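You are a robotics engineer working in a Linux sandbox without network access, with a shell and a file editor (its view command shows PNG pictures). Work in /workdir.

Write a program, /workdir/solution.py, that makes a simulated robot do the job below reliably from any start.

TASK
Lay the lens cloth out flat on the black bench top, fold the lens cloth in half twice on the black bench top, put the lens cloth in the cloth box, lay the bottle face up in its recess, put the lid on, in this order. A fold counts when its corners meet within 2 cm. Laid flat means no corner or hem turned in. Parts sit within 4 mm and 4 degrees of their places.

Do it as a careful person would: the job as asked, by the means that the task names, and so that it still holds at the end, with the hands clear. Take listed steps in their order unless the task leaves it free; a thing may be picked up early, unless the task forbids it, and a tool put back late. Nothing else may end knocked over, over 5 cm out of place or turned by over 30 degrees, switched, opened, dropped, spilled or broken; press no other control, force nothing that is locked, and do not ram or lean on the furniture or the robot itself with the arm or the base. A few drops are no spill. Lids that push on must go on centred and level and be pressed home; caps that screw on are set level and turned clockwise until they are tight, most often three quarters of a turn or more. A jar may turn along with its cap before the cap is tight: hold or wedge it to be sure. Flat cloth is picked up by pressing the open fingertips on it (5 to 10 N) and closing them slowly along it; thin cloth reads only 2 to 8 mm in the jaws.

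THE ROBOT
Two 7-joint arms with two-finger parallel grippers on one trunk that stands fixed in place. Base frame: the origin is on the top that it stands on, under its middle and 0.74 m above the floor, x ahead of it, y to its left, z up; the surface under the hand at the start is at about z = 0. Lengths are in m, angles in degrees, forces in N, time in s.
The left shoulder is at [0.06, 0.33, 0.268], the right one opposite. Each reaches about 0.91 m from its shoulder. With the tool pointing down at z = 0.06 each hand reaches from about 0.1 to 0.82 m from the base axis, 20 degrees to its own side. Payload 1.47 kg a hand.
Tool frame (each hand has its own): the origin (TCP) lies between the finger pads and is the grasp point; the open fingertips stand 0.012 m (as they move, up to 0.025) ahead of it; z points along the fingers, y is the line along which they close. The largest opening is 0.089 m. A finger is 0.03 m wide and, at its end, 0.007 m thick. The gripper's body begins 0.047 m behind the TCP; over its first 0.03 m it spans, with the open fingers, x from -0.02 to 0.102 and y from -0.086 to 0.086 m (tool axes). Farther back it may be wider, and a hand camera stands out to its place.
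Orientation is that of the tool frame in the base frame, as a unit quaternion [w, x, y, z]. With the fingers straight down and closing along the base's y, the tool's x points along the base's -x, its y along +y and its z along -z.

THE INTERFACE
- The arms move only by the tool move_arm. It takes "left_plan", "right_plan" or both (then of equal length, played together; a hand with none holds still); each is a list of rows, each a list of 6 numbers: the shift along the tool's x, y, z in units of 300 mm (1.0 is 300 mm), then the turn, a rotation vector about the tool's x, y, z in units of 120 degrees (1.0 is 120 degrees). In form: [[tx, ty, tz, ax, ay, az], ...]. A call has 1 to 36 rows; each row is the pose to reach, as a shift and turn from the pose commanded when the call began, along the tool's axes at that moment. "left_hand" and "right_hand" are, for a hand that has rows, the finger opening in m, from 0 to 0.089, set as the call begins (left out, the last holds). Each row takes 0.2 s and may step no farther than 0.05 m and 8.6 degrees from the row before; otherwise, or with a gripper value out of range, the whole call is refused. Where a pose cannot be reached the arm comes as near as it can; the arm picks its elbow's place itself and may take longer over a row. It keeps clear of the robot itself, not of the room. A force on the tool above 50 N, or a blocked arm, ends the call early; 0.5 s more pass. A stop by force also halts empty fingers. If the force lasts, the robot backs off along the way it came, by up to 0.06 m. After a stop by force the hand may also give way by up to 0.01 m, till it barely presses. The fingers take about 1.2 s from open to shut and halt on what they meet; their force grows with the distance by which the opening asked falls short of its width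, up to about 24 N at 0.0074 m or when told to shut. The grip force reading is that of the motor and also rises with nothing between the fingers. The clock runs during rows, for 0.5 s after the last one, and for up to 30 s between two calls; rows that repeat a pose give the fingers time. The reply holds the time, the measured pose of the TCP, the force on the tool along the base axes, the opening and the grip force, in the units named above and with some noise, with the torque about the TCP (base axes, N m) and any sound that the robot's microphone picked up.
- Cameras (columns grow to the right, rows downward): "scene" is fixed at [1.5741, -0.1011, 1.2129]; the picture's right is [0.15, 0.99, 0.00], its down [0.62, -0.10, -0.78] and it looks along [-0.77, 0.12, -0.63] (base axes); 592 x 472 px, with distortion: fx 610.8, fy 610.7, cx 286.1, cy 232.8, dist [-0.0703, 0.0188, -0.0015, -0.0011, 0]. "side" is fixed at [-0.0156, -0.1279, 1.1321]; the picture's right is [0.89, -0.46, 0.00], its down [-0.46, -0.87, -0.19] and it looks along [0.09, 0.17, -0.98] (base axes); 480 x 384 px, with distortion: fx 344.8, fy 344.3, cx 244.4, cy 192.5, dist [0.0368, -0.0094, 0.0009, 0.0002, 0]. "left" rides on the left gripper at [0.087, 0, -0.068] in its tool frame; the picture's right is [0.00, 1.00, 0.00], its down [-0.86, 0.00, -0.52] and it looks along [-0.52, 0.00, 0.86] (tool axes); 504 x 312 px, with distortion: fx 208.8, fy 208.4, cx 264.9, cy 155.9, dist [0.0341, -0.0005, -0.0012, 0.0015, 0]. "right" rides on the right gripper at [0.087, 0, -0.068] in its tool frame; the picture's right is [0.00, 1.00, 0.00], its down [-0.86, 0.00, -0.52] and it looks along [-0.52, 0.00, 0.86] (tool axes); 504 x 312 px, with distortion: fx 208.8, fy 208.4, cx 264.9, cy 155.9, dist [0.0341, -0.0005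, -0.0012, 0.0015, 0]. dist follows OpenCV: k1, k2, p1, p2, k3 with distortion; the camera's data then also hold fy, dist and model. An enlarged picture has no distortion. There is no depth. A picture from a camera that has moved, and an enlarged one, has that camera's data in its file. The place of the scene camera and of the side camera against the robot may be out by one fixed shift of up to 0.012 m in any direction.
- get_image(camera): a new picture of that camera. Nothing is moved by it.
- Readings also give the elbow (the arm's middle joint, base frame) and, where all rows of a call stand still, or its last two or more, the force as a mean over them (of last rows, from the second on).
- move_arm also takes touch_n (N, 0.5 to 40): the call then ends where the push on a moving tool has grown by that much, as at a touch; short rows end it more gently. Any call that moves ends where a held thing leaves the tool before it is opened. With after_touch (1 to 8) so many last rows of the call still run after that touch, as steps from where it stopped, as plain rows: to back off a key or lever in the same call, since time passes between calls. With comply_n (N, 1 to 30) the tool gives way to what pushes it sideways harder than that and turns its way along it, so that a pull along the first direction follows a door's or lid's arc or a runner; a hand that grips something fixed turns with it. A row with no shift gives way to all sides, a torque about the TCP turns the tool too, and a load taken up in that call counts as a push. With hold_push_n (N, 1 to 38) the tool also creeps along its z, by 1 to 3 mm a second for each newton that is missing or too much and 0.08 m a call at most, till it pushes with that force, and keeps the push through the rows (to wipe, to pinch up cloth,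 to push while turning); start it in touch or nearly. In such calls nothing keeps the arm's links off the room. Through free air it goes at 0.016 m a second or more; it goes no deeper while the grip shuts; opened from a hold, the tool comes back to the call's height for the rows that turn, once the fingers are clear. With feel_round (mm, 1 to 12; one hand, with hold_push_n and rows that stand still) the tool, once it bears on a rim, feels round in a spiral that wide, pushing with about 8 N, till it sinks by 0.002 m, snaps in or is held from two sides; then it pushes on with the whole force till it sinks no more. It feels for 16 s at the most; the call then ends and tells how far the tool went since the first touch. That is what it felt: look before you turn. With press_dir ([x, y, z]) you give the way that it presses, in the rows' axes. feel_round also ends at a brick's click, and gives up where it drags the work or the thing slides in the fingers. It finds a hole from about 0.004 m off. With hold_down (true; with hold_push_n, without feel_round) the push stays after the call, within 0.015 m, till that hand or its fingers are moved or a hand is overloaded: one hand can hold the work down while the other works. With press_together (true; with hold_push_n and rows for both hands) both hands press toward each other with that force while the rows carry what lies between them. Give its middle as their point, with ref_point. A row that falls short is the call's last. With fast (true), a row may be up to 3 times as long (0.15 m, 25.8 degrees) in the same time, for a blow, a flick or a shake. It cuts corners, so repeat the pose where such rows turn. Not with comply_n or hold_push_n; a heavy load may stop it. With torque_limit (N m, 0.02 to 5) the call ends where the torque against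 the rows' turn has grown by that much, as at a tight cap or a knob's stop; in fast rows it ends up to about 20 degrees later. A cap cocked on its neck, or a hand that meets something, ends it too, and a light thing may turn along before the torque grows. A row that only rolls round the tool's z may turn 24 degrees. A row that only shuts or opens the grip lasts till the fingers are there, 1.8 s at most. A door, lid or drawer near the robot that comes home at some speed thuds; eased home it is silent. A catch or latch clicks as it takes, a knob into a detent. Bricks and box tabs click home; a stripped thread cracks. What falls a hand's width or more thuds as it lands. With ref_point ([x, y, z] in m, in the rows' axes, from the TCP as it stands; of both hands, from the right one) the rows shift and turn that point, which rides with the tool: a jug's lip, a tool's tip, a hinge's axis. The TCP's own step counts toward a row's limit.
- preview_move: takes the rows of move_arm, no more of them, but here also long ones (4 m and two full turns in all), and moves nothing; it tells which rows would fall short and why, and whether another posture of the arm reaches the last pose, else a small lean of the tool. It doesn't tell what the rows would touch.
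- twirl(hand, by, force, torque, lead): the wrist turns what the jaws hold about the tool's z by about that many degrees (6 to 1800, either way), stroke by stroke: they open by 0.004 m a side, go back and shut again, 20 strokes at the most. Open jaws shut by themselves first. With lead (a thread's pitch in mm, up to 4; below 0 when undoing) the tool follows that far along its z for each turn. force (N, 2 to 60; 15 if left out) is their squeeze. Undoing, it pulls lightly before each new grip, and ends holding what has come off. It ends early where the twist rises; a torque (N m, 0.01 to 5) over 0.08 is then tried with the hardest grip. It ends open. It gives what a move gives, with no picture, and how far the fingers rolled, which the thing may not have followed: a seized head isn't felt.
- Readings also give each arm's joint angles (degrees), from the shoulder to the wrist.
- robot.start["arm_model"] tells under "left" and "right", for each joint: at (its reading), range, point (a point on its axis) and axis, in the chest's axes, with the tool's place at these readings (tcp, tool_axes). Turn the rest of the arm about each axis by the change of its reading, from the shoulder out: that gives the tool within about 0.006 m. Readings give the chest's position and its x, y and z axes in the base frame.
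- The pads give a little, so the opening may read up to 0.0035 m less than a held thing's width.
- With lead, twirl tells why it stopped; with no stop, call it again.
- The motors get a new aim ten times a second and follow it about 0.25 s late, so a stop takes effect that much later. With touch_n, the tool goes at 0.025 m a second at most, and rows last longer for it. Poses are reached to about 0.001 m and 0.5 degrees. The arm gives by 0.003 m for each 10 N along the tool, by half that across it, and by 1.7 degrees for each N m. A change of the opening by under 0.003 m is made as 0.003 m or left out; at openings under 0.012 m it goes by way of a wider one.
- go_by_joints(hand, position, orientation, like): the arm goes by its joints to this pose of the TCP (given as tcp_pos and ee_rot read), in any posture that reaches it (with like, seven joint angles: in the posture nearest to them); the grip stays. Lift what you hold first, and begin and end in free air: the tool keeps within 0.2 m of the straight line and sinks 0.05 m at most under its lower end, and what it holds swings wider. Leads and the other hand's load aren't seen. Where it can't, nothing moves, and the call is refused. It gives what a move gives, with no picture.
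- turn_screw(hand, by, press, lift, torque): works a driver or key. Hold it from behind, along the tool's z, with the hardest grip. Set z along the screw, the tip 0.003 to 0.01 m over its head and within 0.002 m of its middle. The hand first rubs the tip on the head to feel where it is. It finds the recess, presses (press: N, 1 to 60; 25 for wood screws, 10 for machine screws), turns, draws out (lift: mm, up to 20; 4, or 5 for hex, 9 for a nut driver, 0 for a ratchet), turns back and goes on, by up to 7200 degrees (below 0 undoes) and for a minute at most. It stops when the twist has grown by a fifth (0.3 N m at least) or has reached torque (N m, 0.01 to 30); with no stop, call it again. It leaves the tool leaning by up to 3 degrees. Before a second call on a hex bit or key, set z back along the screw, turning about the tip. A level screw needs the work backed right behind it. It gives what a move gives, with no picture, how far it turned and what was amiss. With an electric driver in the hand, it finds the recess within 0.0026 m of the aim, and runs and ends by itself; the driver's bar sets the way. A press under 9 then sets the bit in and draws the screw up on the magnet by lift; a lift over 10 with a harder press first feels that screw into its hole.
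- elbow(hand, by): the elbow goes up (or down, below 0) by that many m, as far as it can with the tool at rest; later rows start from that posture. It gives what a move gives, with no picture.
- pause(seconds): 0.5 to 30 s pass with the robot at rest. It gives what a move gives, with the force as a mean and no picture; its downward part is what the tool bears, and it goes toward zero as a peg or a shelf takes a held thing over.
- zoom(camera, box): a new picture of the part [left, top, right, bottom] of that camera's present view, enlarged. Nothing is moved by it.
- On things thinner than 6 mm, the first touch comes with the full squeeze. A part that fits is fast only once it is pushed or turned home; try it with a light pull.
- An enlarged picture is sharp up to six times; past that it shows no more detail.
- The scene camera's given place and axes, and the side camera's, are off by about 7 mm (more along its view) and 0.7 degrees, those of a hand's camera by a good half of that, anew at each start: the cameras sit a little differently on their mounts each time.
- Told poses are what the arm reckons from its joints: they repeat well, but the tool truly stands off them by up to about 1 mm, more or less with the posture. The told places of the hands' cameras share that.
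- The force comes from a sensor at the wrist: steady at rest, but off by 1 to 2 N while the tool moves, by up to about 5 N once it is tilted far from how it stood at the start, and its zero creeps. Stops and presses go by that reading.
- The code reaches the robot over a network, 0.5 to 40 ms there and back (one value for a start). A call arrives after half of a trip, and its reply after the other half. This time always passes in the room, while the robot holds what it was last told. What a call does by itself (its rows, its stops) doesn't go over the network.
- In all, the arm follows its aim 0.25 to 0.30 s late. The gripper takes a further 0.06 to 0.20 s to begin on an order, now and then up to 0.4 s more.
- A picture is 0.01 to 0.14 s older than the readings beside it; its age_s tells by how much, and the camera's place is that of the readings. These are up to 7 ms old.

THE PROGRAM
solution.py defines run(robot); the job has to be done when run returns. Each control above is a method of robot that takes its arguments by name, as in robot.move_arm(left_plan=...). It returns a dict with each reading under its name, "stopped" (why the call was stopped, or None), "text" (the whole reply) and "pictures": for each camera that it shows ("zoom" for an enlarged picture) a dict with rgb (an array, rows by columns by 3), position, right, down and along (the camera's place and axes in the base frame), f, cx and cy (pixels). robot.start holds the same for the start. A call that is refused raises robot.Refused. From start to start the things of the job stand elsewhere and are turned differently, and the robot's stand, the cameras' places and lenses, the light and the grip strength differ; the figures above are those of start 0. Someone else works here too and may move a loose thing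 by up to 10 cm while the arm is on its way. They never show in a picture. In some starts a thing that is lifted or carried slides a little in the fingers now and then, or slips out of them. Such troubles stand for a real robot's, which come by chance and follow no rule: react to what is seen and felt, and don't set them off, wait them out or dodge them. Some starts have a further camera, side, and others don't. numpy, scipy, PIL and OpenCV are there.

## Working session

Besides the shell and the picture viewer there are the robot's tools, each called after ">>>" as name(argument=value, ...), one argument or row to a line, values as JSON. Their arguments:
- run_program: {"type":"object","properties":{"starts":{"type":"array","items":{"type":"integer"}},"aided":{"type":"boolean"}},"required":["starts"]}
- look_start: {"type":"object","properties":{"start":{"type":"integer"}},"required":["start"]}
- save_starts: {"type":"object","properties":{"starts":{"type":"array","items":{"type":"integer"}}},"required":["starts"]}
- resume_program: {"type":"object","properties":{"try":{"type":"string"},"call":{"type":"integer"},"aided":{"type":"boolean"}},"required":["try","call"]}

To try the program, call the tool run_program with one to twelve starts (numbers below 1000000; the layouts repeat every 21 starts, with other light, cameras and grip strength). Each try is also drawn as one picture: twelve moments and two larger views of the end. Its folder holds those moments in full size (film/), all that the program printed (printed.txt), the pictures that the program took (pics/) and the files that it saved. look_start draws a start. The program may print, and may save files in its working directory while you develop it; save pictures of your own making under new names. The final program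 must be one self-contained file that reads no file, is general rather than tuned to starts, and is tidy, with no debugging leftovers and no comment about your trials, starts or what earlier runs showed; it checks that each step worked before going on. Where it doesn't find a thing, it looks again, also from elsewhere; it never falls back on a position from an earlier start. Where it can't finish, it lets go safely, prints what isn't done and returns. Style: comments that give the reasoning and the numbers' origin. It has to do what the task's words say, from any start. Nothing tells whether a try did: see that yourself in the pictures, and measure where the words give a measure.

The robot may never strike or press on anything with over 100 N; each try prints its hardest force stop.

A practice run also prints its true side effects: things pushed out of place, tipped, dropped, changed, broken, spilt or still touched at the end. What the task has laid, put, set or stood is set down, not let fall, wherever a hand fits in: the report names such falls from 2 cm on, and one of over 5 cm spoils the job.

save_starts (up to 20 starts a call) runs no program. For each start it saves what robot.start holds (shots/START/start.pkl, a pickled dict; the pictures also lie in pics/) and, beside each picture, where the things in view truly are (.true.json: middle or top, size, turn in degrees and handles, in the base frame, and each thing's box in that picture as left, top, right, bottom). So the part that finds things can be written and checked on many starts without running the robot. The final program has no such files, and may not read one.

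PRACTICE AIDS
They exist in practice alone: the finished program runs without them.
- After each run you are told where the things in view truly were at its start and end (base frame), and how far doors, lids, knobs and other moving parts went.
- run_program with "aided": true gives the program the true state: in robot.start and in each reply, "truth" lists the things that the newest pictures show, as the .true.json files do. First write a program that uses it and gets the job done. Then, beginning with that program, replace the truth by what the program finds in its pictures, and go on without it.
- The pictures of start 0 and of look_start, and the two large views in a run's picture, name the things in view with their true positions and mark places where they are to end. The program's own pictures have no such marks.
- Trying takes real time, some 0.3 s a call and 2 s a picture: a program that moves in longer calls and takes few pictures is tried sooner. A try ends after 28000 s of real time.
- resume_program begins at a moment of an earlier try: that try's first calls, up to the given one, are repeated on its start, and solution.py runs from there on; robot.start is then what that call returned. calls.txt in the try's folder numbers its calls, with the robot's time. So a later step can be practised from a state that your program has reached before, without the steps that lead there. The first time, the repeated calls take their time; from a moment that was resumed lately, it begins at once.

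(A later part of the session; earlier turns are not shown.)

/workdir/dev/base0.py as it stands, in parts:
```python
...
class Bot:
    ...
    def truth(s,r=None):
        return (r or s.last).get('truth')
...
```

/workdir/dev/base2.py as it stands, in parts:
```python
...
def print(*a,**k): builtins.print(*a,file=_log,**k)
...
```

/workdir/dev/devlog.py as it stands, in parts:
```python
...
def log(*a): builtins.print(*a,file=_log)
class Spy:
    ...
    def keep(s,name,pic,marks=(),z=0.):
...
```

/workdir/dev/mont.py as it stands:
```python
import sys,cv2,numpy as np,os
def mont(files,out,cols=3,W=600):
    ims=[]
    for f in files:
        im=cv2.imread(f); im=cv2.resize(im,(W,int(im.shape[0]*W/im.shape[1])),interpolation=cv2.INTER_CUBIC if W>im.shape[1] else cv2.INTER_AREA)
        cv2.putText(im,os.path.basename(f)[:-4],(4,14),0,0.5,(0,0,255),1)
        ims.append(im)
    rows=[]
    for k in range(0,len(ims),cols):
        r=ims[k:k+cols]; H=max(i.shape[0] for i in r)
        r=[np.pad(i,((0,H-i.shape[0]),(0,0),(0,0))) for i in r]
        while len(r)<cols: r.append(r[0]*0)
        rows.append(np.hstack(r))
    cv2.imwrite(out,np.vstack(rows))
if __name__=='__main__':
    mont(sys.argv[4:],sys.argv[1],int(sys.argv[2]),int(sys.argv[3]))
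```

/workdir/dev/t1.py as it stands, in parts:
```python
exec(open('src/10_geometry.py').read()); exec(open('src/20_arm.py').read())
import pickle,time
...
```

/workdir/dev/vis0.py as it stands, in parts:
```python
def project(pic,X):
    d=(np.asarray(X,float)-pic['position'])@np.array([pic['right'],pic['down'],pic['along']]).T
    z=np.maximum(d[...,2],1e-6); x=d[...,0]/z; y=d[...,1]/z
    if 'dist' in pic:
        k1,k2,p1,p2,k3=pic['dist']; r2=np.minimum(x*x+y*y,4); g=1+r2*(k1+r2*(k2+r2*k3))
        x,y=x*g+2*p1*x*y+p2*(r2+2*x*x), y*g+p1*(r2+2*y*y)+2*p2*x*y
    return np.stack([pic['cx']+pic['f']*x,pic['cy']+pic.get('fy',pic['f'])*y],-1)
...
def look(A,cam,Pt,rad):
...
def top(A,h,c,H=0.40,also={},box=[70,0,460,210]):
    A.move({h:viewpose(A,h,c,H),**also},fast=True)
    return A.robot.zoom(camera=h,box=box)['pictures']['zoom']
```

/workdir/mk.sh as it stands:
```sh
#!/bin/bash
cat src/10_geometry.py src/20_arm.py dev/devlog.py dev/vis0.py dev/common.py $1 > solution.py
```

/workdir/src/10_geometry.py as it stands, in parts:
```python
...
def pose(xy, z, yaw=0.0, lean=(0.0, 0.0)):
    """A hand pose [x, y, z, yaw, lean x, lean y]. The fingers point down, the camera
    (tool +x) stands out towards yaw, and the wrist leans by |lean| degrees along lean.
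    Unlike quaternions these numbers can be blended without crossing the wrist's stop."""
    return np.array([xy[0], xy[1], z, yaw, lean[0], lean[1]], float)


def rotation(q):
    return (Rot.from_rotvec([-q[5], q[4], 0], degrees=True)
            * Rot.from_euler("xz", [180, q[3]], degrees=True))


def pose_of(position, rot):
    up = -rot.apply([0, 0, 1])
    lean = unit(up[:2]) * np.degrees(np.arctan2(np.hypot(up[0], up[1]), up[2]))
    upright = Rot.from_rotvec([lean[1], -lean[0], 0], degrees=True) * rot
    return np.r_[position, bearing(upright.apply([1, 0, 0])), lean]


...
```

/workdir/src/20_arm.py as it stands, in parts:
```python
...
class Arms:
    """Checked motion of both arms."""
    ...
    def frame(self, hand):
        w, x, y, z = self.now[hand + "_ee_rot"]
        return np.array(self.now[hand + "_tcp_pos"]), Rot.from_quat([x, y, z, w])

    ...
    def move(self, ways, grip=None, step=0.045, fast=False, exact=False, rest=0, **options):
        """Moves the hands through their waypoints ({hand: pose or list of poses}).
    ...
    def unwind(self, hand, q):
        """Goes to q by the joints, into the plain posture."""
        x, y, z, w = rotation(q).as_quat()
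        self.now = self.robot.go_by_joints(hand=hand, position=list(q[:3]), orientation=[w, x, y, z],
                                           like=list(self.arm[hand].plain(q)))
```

View /workdir/start0/pics/000_scene.png

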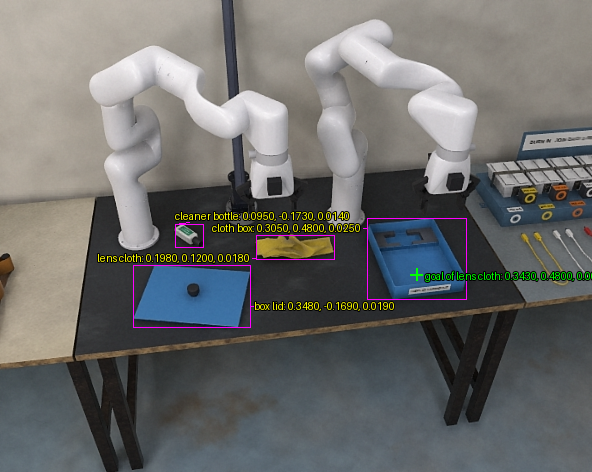

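```bash
cd /workdir && cat runs/019_start19/log.txt | cut -c1-260 | tail -80; cat shots/5/pics/000_scene.true.json
```

```text
     right [  0.351  -0.258   0.29  -44.691   8.374   2.264] F [0.3, 0.2, 0.2] w 0.0024 11.9 j [1, -28, 10, 131, 4, 85, 54]
[#36 67s real 136] move_arm {'left_plan': 4, 'right_plan': 4}
     left [  0.602  -0.007   0.29  -45.134   0.132   0.317] F [-0.3, -0.2, 0.3] w 0.0021 14.7 j [20, 37, 21, 55, -12, 88, -7]
     right [  0.347  -0.262   0.29  -45.204   9.362   2.191] F [0.5, 0.1, -0.2] w 0.0024 11.0 j [1, -28, 9, 131, 3, 86, 54]
TIGHT [(0.32, -0.2), (0.34, -0.0), (0.35, 0.1), (0.36, 0.3)]
[#37 67s real 137] zoom {'camera': 'scene', 'box': [135, 148, 445, 458]}
   cloth [[0.604, -0.008, 0.264], [0.467, -0.139, 0.067], [0.358, -0.256, 0.261], [0.491, -0.102, 0.128]] 0.18 top 0.276
   keep s05_span
[#38 70s real 146] move_arm {'left_plan': 10, 'right_plan': 10}
     left [  0.464   0.124   0.035 -45.028  -0.044  -0.106] F [-0.2, 0.1, 0.3] w 0.0021 14.5 j [7, 17, 19, 132, -11, 32, -10]
     right [  0.216  -0.125   0.036 -45.134   0.026   0.361] F [0.4, -0.9, 2.7] w 0.0024 11.4 j [20, -18, 40, 170, 26, 26, 80]
[#39 71s real 150] move_arm {'left_plan': 1, 'right_plan': 1, 'left_hand': 0.05, 'right_hand': 0.05}
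     left [  0.463   0.124   0.035 -45.028  -0.044  -0.106] F [0.1, 0.3, 0.3] w 0.0504 0.0 j [7, 17, 19, 132, -11, 31, -10]
     right [  0.216  -0.124   0.035 -45.134  -0.018   0.255] F [-0.2, -0.1, 0.3] w 0.0504 0.0 j [20, -17, 40, 170, 26, 26, 80]
[#40 73s real 153] move_arm {'left_plan': 1, 'right_plan': 1, 'fast': True}
     left [  0.464   0.124   0.13  -45.028  -0.044  -0.106] F [0.4, 0.4, 0.3] w 0.0504 0.0 j [4, 4, 22, 128, -2, 46, -15]
     right [  0.216  -0.125   0.13  -44.948   5.067   6.846] F [0.1, -0.1, 0.4] w 0.0504 0.0 j [22, -31, 30, 158, 17, 59, 83]
[#41 74s real 154] move_arm {'right_plan': 4, 'left_plan': 4, 'fast': True}
     left [0.42  0.451 0.26  0.    0.229 0.115] F [0.9, 0.1, 0.1] w 0.0504 0.1 j [-17, -18, -1, 130, 0, 68, -18]
     right [  0.28    0.      0.308  -0.116 -19.113   0.135] F [-0.4, 0.0, 0.3] w 0.0504 0.0 j [26, -28, 32, 130, -1, 63, 57]
[#42 74s real 154] zoom {'camera': 'right', 'box': [70, 0, 460, 210]}
   cloth [[0.469, 0.133, 0.014], [0.451, -0.152, 0.001], [0.232, -0.093, 0.035], [0.381, -0.008, 0.001]] 0.43 top 0.035
   keep s06_tri
[#43 76s real 155] move_arm {'right_plan': 3, 'fast': True, 'right_hand': 0.05}
     right [ 0.39  -0.194  0.129 40.574 -6.036 -5.165] F [0.0, 0.3, 0.3] w 0.0504 0.1 j [28, -18, -7, 155, 0, 35, -19]
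[#44 76s real 156] zoom {'camera': 'right', 'box': [167, 0, 362, 166]}
   cloth [[0.469, 0.133, 0.014], [0.451, -0.152, 0.001], [0.232, -0.093, 0.035], [0.381, -0.008, 0.001]] 0.43 top 0.035
   keep s07_close
[#45 77s real 157] move_arm {'right_plan': 1, 'fast': True, 'right_hand': 0.04}
     right [ 0.438 -0.137  0.1   40.857  0.255 -0.027] F [0.1, -0.1, 0.2] w 0.0403 0.2 j [30, 3, -3, 136, 0, 40, -14]
[#46 78s real 157] move_arm {'right_plan': 2}
     right [ 0.438 -0.138  0.026 40.857 -0.    -0.   ] F [-0.1, -0.5, 1.6] w 0.0403 0.4 j [30, 13, -3, 138, 1, 27, -15]
[#47 79s real 161] move_arm {'right_plan': 3, 'hold_push_n': 8, 'right_hand': 0.04}
     right [ 0.438 -0.137  0.026 40.857  0.08  -0.215] F [-1.8, -0.3, 8.9] w 0.0403 1.2 j [30, 13, -2, 138, 2, 27, -15]
[#48 80s real 163] move_arm {'right_plan': 1, 'hold_push_n': 8, 'right_hand': 0.03}
     right [ 0.439 -0.135  0.027 40.71  -0.055 -0.509] F [-1.3, 1.5, 8.5] w 0.0287 0.7 j [30, 13, -2, 138, 2, 27, -15]
[#49 82s real 166] move_arm {'right_plan': 1, 'hold_push_n': 8, 'right_hand': 0.014}
     right [ 0.439 -0.135  0.027 40.857 -0.175 -0.187] F [-1.6, 1.3, 8.5] w 0.0133 1.4 j [30, 13, -3, 138, 1, 27, -14]
[#50 87s real 177] move_arm {'right_plan': 1, 'hold_push_n': 8, 'right_hand': 0.0}
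     right [ 0.439 -0.136  0.026 40.857 -0.47  -0.053] F [-0.2, 0.3, 7.6] w 0.0028 7.0 j [30, 13, -3, 138, 1, 27, -14]
[#51 89s real 180] move_arm {'right_plan': 1, 'right_hand': 0.009}
     right [ 0.439 -0.136  0.027 40.857 -0.362 -0.013] F [0.1, -0.5, 1.3] w 0.0091 0.0 j [30, 13, -3, 138, 1, 27, -14]
[#52 94s real 191] move_arm {'right_plan': 1, 'right_hand': 0.0}
     right [ 0.439 -0.136  0.027 40.857 -0.362 -0.013] F [-0.4, -0.2, 1.1] w 0.0024 10.5 j [30, 13, -3, 138, 1, 27, -14]
[#53 95s real 193] move_arm {'right_plan': 1}
     right [ 0.437 -0.138  0.045 40.857 -0.362 -0.013] F [0.0, -0.3, 0.3] w 0.0024 10.3 j [30, 10, -3, 139, 0, 30, -14]
PINCH [(0.0024, 10.3)]
[#54 98s real 200] move_arm {'right_plan': 13}
     right [ 0.163  0.139  0.036 40.857  0.147 -0.067] F [0.3, -0.2, 0.6] w 0.0024 10.7 j [56, 21, 20, 126, -12, 34, 45]
[#55 98s real 200] zoom {'camera': 'right', 'box': [185, 150, 345, 250]}
   cloth [[0.455, 0.158, 0.006], [0.165, 0.139, 0.013], [0.191, -0.06, 0.001], [0.38, -0.004, 0.001]] 0.76 top 0.026
   keep s08_flip
[#56 100s real 203] move_arm {'right_plan': 1, 'right_hand': 0.03}
     right [ 0.163  0.138  0.036 40.857  0.147 -0.067] F [0.0, -0.5, 0.3] w 0.0297 0.0 j [57, 21, 20, 126, -12, 34, 45]
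[#57 101s real 205] move_arm {'right_plan': 4}
     right [ 0.131  0.171  0.029 40.71   0.107  0.04 ] F [-0.1, -0.1, 0.0] w 0.0297 0.1 j [62, 26, 20, 119, -14, 36, 51]
   !! ['right hand out of reach, approached as far as the arm can: row 4 (row 4: the arm would meet the other arm; short by 0.003 m and 0.0 degrees)']
[#58 102s real 206] move_arm {'right_plan': 1, 'fast': True}
     right [ 0.131  0.171  0.053 40.857  0.107  0.04 ] F [0.1, -0.2, 0.3] w 0.0297 0.0 j [61, 23, 21, 119, -13, 39, 50]
   !! ['right hand out of reach, approached as far as the arm can: row 1 (row 1: the arm would meet the other arm; short by 0.067 m and 0.0 degrees)']
Traceback (most recent call last):
  File "solution.py", line 416, in run
    try: main(robot)
         ~~~~^^^^^^^
  File "solution.py", line 526, in main
    wipe(A,{h:-n})
    ~~~~^^^^^^^^^^
  File "solution.py", line 471, in wipe
    A.rise(hs,0.12,fast=True)
    ~~~~~~^^^^^^^^^^^^^^^^^^^
  File "solution.py", line 311, in rise
    self.move({h: raised(self.at(h), max(z, self.at(h)[2])) for h in hands}, **options)
    ~~~~~~~~~^^^^^^^^^^^^^^^^^^^^^^^^^^^^^^^^^^^^^^^^^^^^^^^^^^^^^^^^^^^^^^^^^^^^^^^^^^
  File "solution.py", line 290, in move
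    if count and self._play({h: r[:count] for h, r in rows.items()}, options):
                 ~~~~~~~~~~^^^^^^^^^^^^^^^^^^^^^^^^^^^^^^^^^^^^^^^^^^^^^^^^^^
  File "solution.py", line 270, in _play
    raise Trouble(f"the {h} hand fell short of its goal")
<run_path>.Trouble: the right hand fell short of its goal

{"time_s": 0.0, "things": [{"name": "lens cloth", "centre": [0.212, 0.088, 0.022], "corners": [[0.086, 0.146, 0.001], [0.22, 0.002, 0.001], [0.287, 0.049, 0.026], [0.151, 0.206, 0.005]], "top_z": 0.063, "own_corners": [[0.271, 0.034, 0.001], [0.192, 0.08, 0.001], [0.086, 0.146, 0.001], [0.159, 0.085, 0.005]], "lies_open": 0.2, "box": [321, 222, 394, 274]}, {"name": "black bench top", "top": [0.165, 0.03, 0.0], "size": [1.21, 0.69], "yaw": 90.0}, {"name": "cloth box", "top": [0.343, 0.38, 0.004], "size": [0.2, 0.196], "yaw": 90.0}, {"name": "cleaner bottle", "centre": [0.127, -0.17, 0.014], "size": [0.108, 0.034, 0.028], "yaw": -157.0, "tilt": 0, "foot_top_z": [0.0, 0.028], "box": [232, 225, 261, 256]}, {"name": "box lid", "centre": [0.344, -0.381, 0.019], "size": [0.214, 0.284, 0.038], "yaw": -168.0, "tilt": 0, "foot_top_z": [0.0, 0.038], "box": [80, 266, 233, 375]}, {"name": "cloth box", "centre": [0.305, 0.38, 0.025], "size": [0.21, 0.28, 0.05], "yaw": 90.0, "tilt": 0, "foot_top_z": [0.0, 0.05], "box": [422, 215, 567, 317]}]}
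```

```bash
cd /workdir && python3 - <<'E'
import json,glob,numpy as np
for s in range(21):
    T={}
    for f in glob.glob(f'shots/{s}/pics/*.true.json'):
        for t in json.load(open(f))['things']:
            if 'centre' in t: T[t['name']]=t
    b=T.get('cleaner bottle'); l=T['box lid']; x=T['cloth box']; c=T['lens cloth']
    rb=np.hypot(b['centre'][0]-.06,b['centre'][1]+.33) if b else 0
    print(s,'yb %.2f'%(x['centre'][1]-.35),'bottle',b and b['centre'][:2],b and b['yaw'],'r %.3f'%rb,'lid',l['centre'][:2],l['yaw'],'r %.3f'%np.hypot(l['centre'][0]-.06,l['centre'][1]+.33),'cloth',c['centre'][:2],'side' if glob.glob(f'shots/{s}/pics/*side.png') else '')
E
cat > dev/exp4.py <<'E'
def prev(A,h,qs):
    origin,rot=A.frame(h)
    rows=[[*(rot.inv().apply(q[:3]-origin)/0.3),*((rot.inv()*rotation(q)).as_rotvec(degrees=True)/120)] for q in qs]
    return A.robot.preview_move(**{h+'_plan':rows})['text']
def main(robot):
    r=Spy(robot); A=Arms(r)
    yx=r.truth['cloth box']['centre'][1]
    A.unwind('right',pose((0.40,-0.28),0.28,15))
    A.unwind('left',pose((0.42,0.30),0.24,0))
    pic=top(A,'left',(0.305,yx),0.33); r.keep('box',pic)
    pic=look(A,'left',(0.22,yx,0.03),0.11); r.keep('recess',pic)
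    l=r.truth['box lid']['centre']
    pic=top(A,'right',l,0.33); r.keep('lid',pic)
    pic=look(A,'scene',l,0.16); r.keep('lid',pic)
    pic=look(A,'scene',(0.305,yx,0.02),0.17); r.keep('box',pic)
    pic=look(A,'scene',r.truth['cleaner bottle']['centre'],0.1); r.keep('bottle',pic)
    for yaw in (90,-90):
        A.move({'left':pose((0.36,yx),0.14,yaw)},grip=0.05)
        for lean in ((0,0),(10,0),(15,0),(20,0),(0,20),(0,30),(0,40),(0,-30),(0,-40),(8,25)):
            t=prev(A,'left',[pose((0.207,yx),0.10,yaw,lean),pose((0.207,yx),0.04,yaw,lean)])
            log('PREV',yaw,lean,t.replace('\n',' | ')[:600])
E
./mk.sh dev/exp4.py
```

```text
0 yb 0.13 bottle [0.095, -0.173] 38.0 r 0.161 lid [0.348, -0.169] 165.0 r 0.330 cloth [0.198, 0.12] side
1 yb 0.03 bottle [0.036, -0.148] -133.0 r 0.184 lid [0.333, -0.354] -161.0 r 0.274 cloth [0.234, -0.017] side
2 yb 0.03 bottle [0.023, -0.206] -93.0 r 0.129 lid [0.331, -0.409] 87.0 r 0.282 cloth [0.244, 0.02] side
3 yb -0.17 bottle [0.108, -0.567] 136.0 r 0.242 lid [0.371, -0.488] -172.0 r 0.349 cloth [0.309, -0.167] side
4 yb 0.18 bottle [0.11, -0.093] 126.0 r 0.242 lid [0.317, -0.198] -174.0 r 0.289 cloth [0.32, 0.227] side
5 yb 0.03 bottle [0.127, -0.17] -157.0 r 0.173 lid [0.344, -0.381] -168.0 r 0.289 cloth [0.212, 0.088] side
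6 yb 0.18 bottle [0.152, -0.027] -43.0 r 0.317 lid [0.375, -0.141] 179.0 r 0.367 cloth [0.274, 0.23] side
7 yb -0.17 bottle [0.08, -0.568] -36.0 r 0.239 lid [0.346, -0.543] 18.0 r 0.357 cloth [0.247, -0.172] side
8 yb 0.03 bottle [0.031, -0.193] 150.0 r 0.140 lid [0.296, -0.289] 1.0 r 0.240 cloth [0.247, 0.066] side
9 yb -0.07 bottle [0.175, -0.522] -88.0 r 0.224 lid [0.367, -0.333] 13.0 r 0.307 cloth [0.243, -0.029] side
10 yb -0.17 bottle [-0.013, -0.487] 101.0 r 0.173 lid [0.288, -0.511] 0.0 r 0.291 cloth [0.189, -0.127] side
11 yb 0.08 bottle [0.2, -0.237] -91.0 r 0.168 lid [0.372, -0.255] 177.0 r 0.321 cloth [0.225, 0.092] side
12 yb 0.13 bottle [0.118, -0.164] -64.0 r 0.176 lid [0.352, -0.137] -176.0 r 0.350 cloth [0.295, 0.148] side
13 yb -0.07 bottle [0.163, -0.485] -74.0 r 0.186 lid [0.381, -0.435] 10.0 r 0.338 cloth [0.237, -0.118] side
14 yb 0.03 bottle [0.072, -0.174] -77.0 r 0.156 lid [0.343, -0.341] -178.0 r 0.283 cloth [0.254, 0.035] side
15 yb -0.17 bottle [0.08, -0.563] 59.0 r 0.234 lid [0.298, -0.513] 4.0 r 0.300 cloth [0.271, -0.127] side
16 yb 0.03 bottle [0.132, -0.2] -172.0 r 0.149 lid [0.335, -0.243] 176.0 r 0.288 cloth [0.227, 0.089] side
17 yb 0.13 bottle [0.002, -0.137] 74.0 r 0.202 lid [0.287, -0.149] -173.0 r 0.290 cloth [0.188, 0.131] side
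18 yb -0.17 bottle [0.119, -0.55] -118.0 r 0.228 lid [0.33, -0.578] 156.0 r 0.367 cloth [0.24, -0.124] side
19 yb 0.03 bottle [0.076, -0.133] -148.0 r 0.198 lid [0.282, -0.42] 90.0 r 0.240 cloth [0.311, 0.031] side
20 yb -0.17 bottle [0.051, -0.566] 157.0 r 0.236 lid [0.331, -0.604] 110.0 r 0.385 cloth [0.278, -0.141] side
```

>>> run_program(
  starts=[5],
  aided=true,
)

```text
start 5: the program ran to its end; ended at 18 s after 32 calls; force stops 0; side effects: none; picture: runs/020_start5/film.png
truly, at the start (base frame, m): lens cloth middle [0.212, 0.088, 0.022], its own corners [[0.271, 0.034, 0.001], [0.192, 0.08, 0.001], [0.086, 0.146, 0.001], [0.159, 0.085, 0.005]], 20% lying open; black bench top top [0.165, 0.03, 0.0], turned 90.0 degrees; cloth box top [0.343, 0.38, 0.004], turned 90.0 degrees; cleaner bottle middle [0.127, -0.17, 0.014], turned -157.0 degrees; box lid middle [0.344, -0.381, 0.019], turned -168.0 degrees; cloth box middle [0.305, 0.38, 0.025], turned 90.0 degrees
truly, at the end (base frame, m): lens cloth middle [0.212, 0.088, 0.022], its own corners [[0.271, 0.034, 0.001], [0.192, 0.08, 0.001], [0.086, 0.146, 0.001], [0.159, 0.085, 0.005]], 20% lying open; black bench top top [0.165, 0.03, 0.0], turned 90.0 degrees; cloth box top [0.343, 0.38, 0.004], turned 90.0 degrees; cleaner bottle middle [0.127, -0.17, 0.014], turned -157.0 degrees; box lid middle [0.344, -0.381, 0.019], turned -168.0 degrees; cloth box middle [0.305, 0.38, 0.025], turned 90.0 degrees
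```

```bash
cd /workdir && grep PREV runs/020_start5/log.txt | cut -c1-420; ls runs/020_start5; python3 dev/mont.py /tmp/m.png 3 560 runs/020_start5/s0*.png
```

```text
PREV 90 (0, 0) left hand would fall short: row 2 (row 2: joint 2, 4 at its end (1 is at the shoulder); short by 0.037 m and 0.0 degrees; another posture of the arm reaches the last pose)
PREV 90 (10, 0) every row is in reach
PREV 90 (15, 0) every row is in reach
PREV 90 (20, 0) every row is in reach
PREV 90 (0, 20) every row is in reach
PREV 90 (0, 30) every row is in reach
PREV 90 (0, 40) every row is in reach
PREV 90 (0, -30) left hand would fall short: row 2 (row 2: joint 2, 4 at its end (1 is at the shoulder); short by 0.02 m and 0.0 degrees; no clear posture reaches the last pose from here; it does with the tool turned by [0.0, 13.0, 8.0] degrees about the base axes)
PREV 90 (0, -40) left hand would fall short: row 2 (row 2: the arm would meet the robot's body; short by 0.023 m and 0.0 degrees; no clear posture reaches the last pose from here; it does with the tool turned by [0.0, 11.0, 10.0] degrees about the base axes)
PREV 90 (8, 25) every row is in reach
PREV -90 (0, 0) left hand would fall short: row 2 (row 2: joint 2, 4 at its end (1 is at the shoulder); short by 0.037 m and 0.0 degrees; another posture of the arm reaches the last pose)
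PREV -90 (10, 0) every row is in reach
PREV -90 (15, 0) every row is in reach
PREV -90 (20, 0) every row is in reach
PREV -90 (0, 20) every row is in reach
PREV -90 (0, 30) every row is in reach
PREV -90 (0, 40) every row is in reach
PREV -90 (0, -30) left hand would fall short: row 2 (row 2: joint 2, 4 at its end (1 is at the shoulder); short by 0.02 m and 0.0 degrees; no clear posture reaches the last pose from here; it does with the tool turned by [-11.0, 9.0, 5.0] degrees about the base axes)
PREV -90 (0, -40) left hand would fall short: row 2 (row 2: the arm would meet the robot's body; short by 0.023 m and 0.0 degrees; no clear posture reaches the last pose from here; it does with the tool turned by [-11.0, 8.0, 7.0] degrees about the base axes)
PREV -90 (8, 25) every row is in reach
calls.txt
film
film.png
log.txt
pics
printed.txt
s01_box.pkl
s01_box.png
s02_recess.pkl
s02_recess.png
s03_lid.pkl
s03_lid.png
s04_lid.pkl
s04_lid.png
s05_box.pkl
s05_box.png
s06_bottle.pkl
s06_bottle.png
solution.py
```

View /tmp/m.png

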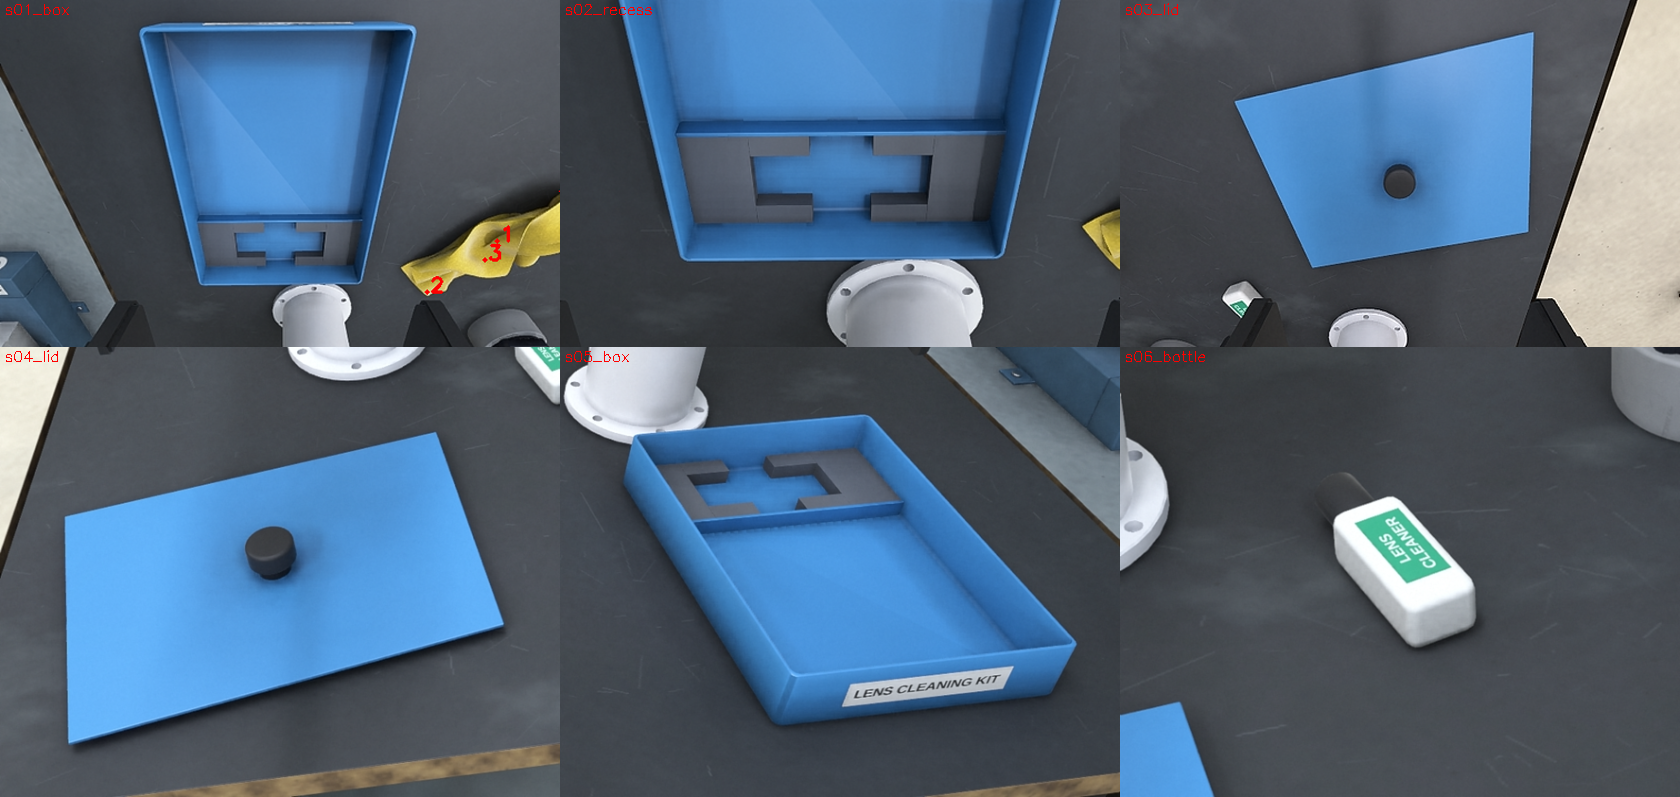

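```bash
cd /workdir && cat > /tmp/a.py <<'E'
import pickle,numpy as np,cv2,glob
exec(open('src/10_geometry.py').read()); exec(open('dev/vis0.py').read())
for f in sorted(glob.glob('runs/020_start5/s0*.pkl')):
    p,t=pickle.load(open(f,'rb')); print(f,p['rgb'].shape,p['f'],np.round(p['position'],3),[k for k in p])
def ortho(p,x0,x1,y0,y1,z,res=0.00025):
    xs=np.arange(x1,x0,-res); ys=np.arange(y1,y0,-res)
    X=np.stack(np.broadcast_arrays(xs[:,None],ys[None,:],z),-1); uv=project(p,X).astype(np.float32)
    im=cv2.remap(p['rgb'],uv[...,0],uv[...,1],cv2.INTER_LINEAR)
    for x in np.arange(np.ceil(x0*100),x1*100): 
        r=int((x1-x/100)/res); im[r,::8]=(255,0,0); cv2.putText(im,'%d'%x,(2,r),0,0.4,(255,255,0))
    for y in np.arange(np.ceil(y0*100),y1*100): 
        c=int((y1-y/100)/res); im[::8,c]=(255,0,0); cv2.putText(im,'%d'%y,(c,12),0,0.4,(255,255,0))
    return im
p,t=pickle.load(open('runs/020_start5/s02_recess.pkl','rb'))
a=ortho(p,0.15,0.27,0.26,0.50,0.02)
p,t=pickle.load(open('runs/020_start5/s06_bottle.pkl','rb'))
b=ortho(p,0.065,0.185,-0.29,-0.05,0.028)
cv2.imwrite('/tmp/m.png',np.vstack([a[:,:960],b[:,:960]])[:,:,::-1])
E
python3 /tmp/a.py
```

```text
runs/020_start5/s01_box.pkl (313, 504, 3) 277.7 [0.464 0.38  0.331] ['position', 'right', 'down', 'along', 'f', 'cx', 'cy', 'age_s', 'rgb']
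runs/020_start5/s02_recess.pkl (313, 504, 3) 553.5 [0.464 0.38  0.331] ['position', 'right', 'down', 'along', 'f', 'cx', 'cy', 'age_s', 'rgb']
runs/020_start5/s03_lid.pkl (313, 504, 3) 277.7 [ 0.476 -0.382  0.332] ['position', 'right', 'down', 'along', 'f', 'cx', 'cy', 'age_s', 'rgb']
runs/020_start5/s04_lid.pkl (476, 592, 3) 1394.9 [ 1.045 -0.212  0.729] ['position', 'right', 'down', 'along', 'f', 'cx', 'cy', 'age_s', 'rgb']
runs/020_start5/s05_box.pkl (476, 592, 3) 1473.5 [ 1.045 -0.212  0.729] ['position', 'right', 'down', 'along', 'f', 'cx', 'cy', 'age_s', 'rgb']
runs/020_start5/s06_bottle.pkl (476, 592, 3) 2724.8 [ 1.045 -0.212  0.729] ['position', 'right', 'down', 'along', 'f', 'cx', 'cy', 'age_s', 'rgb']Traceback (most recent call last):
  File "/tmp/a.py", line 15, in <module>
    a=ortho(p,0.15,0.27,0.26,0.50,0.02)
  File "/tmp/a.py", line 12, in ortho
    c=int((y1-y/100)/res); im[::8,c]=(255,0,0); cv2.putText(im,'%d'%y,(c,12),0,0.4,(255,255,0))
                           ~~^^^^^^^
IndexError: index 960 is out of bounds for axis 1 with size 960
```

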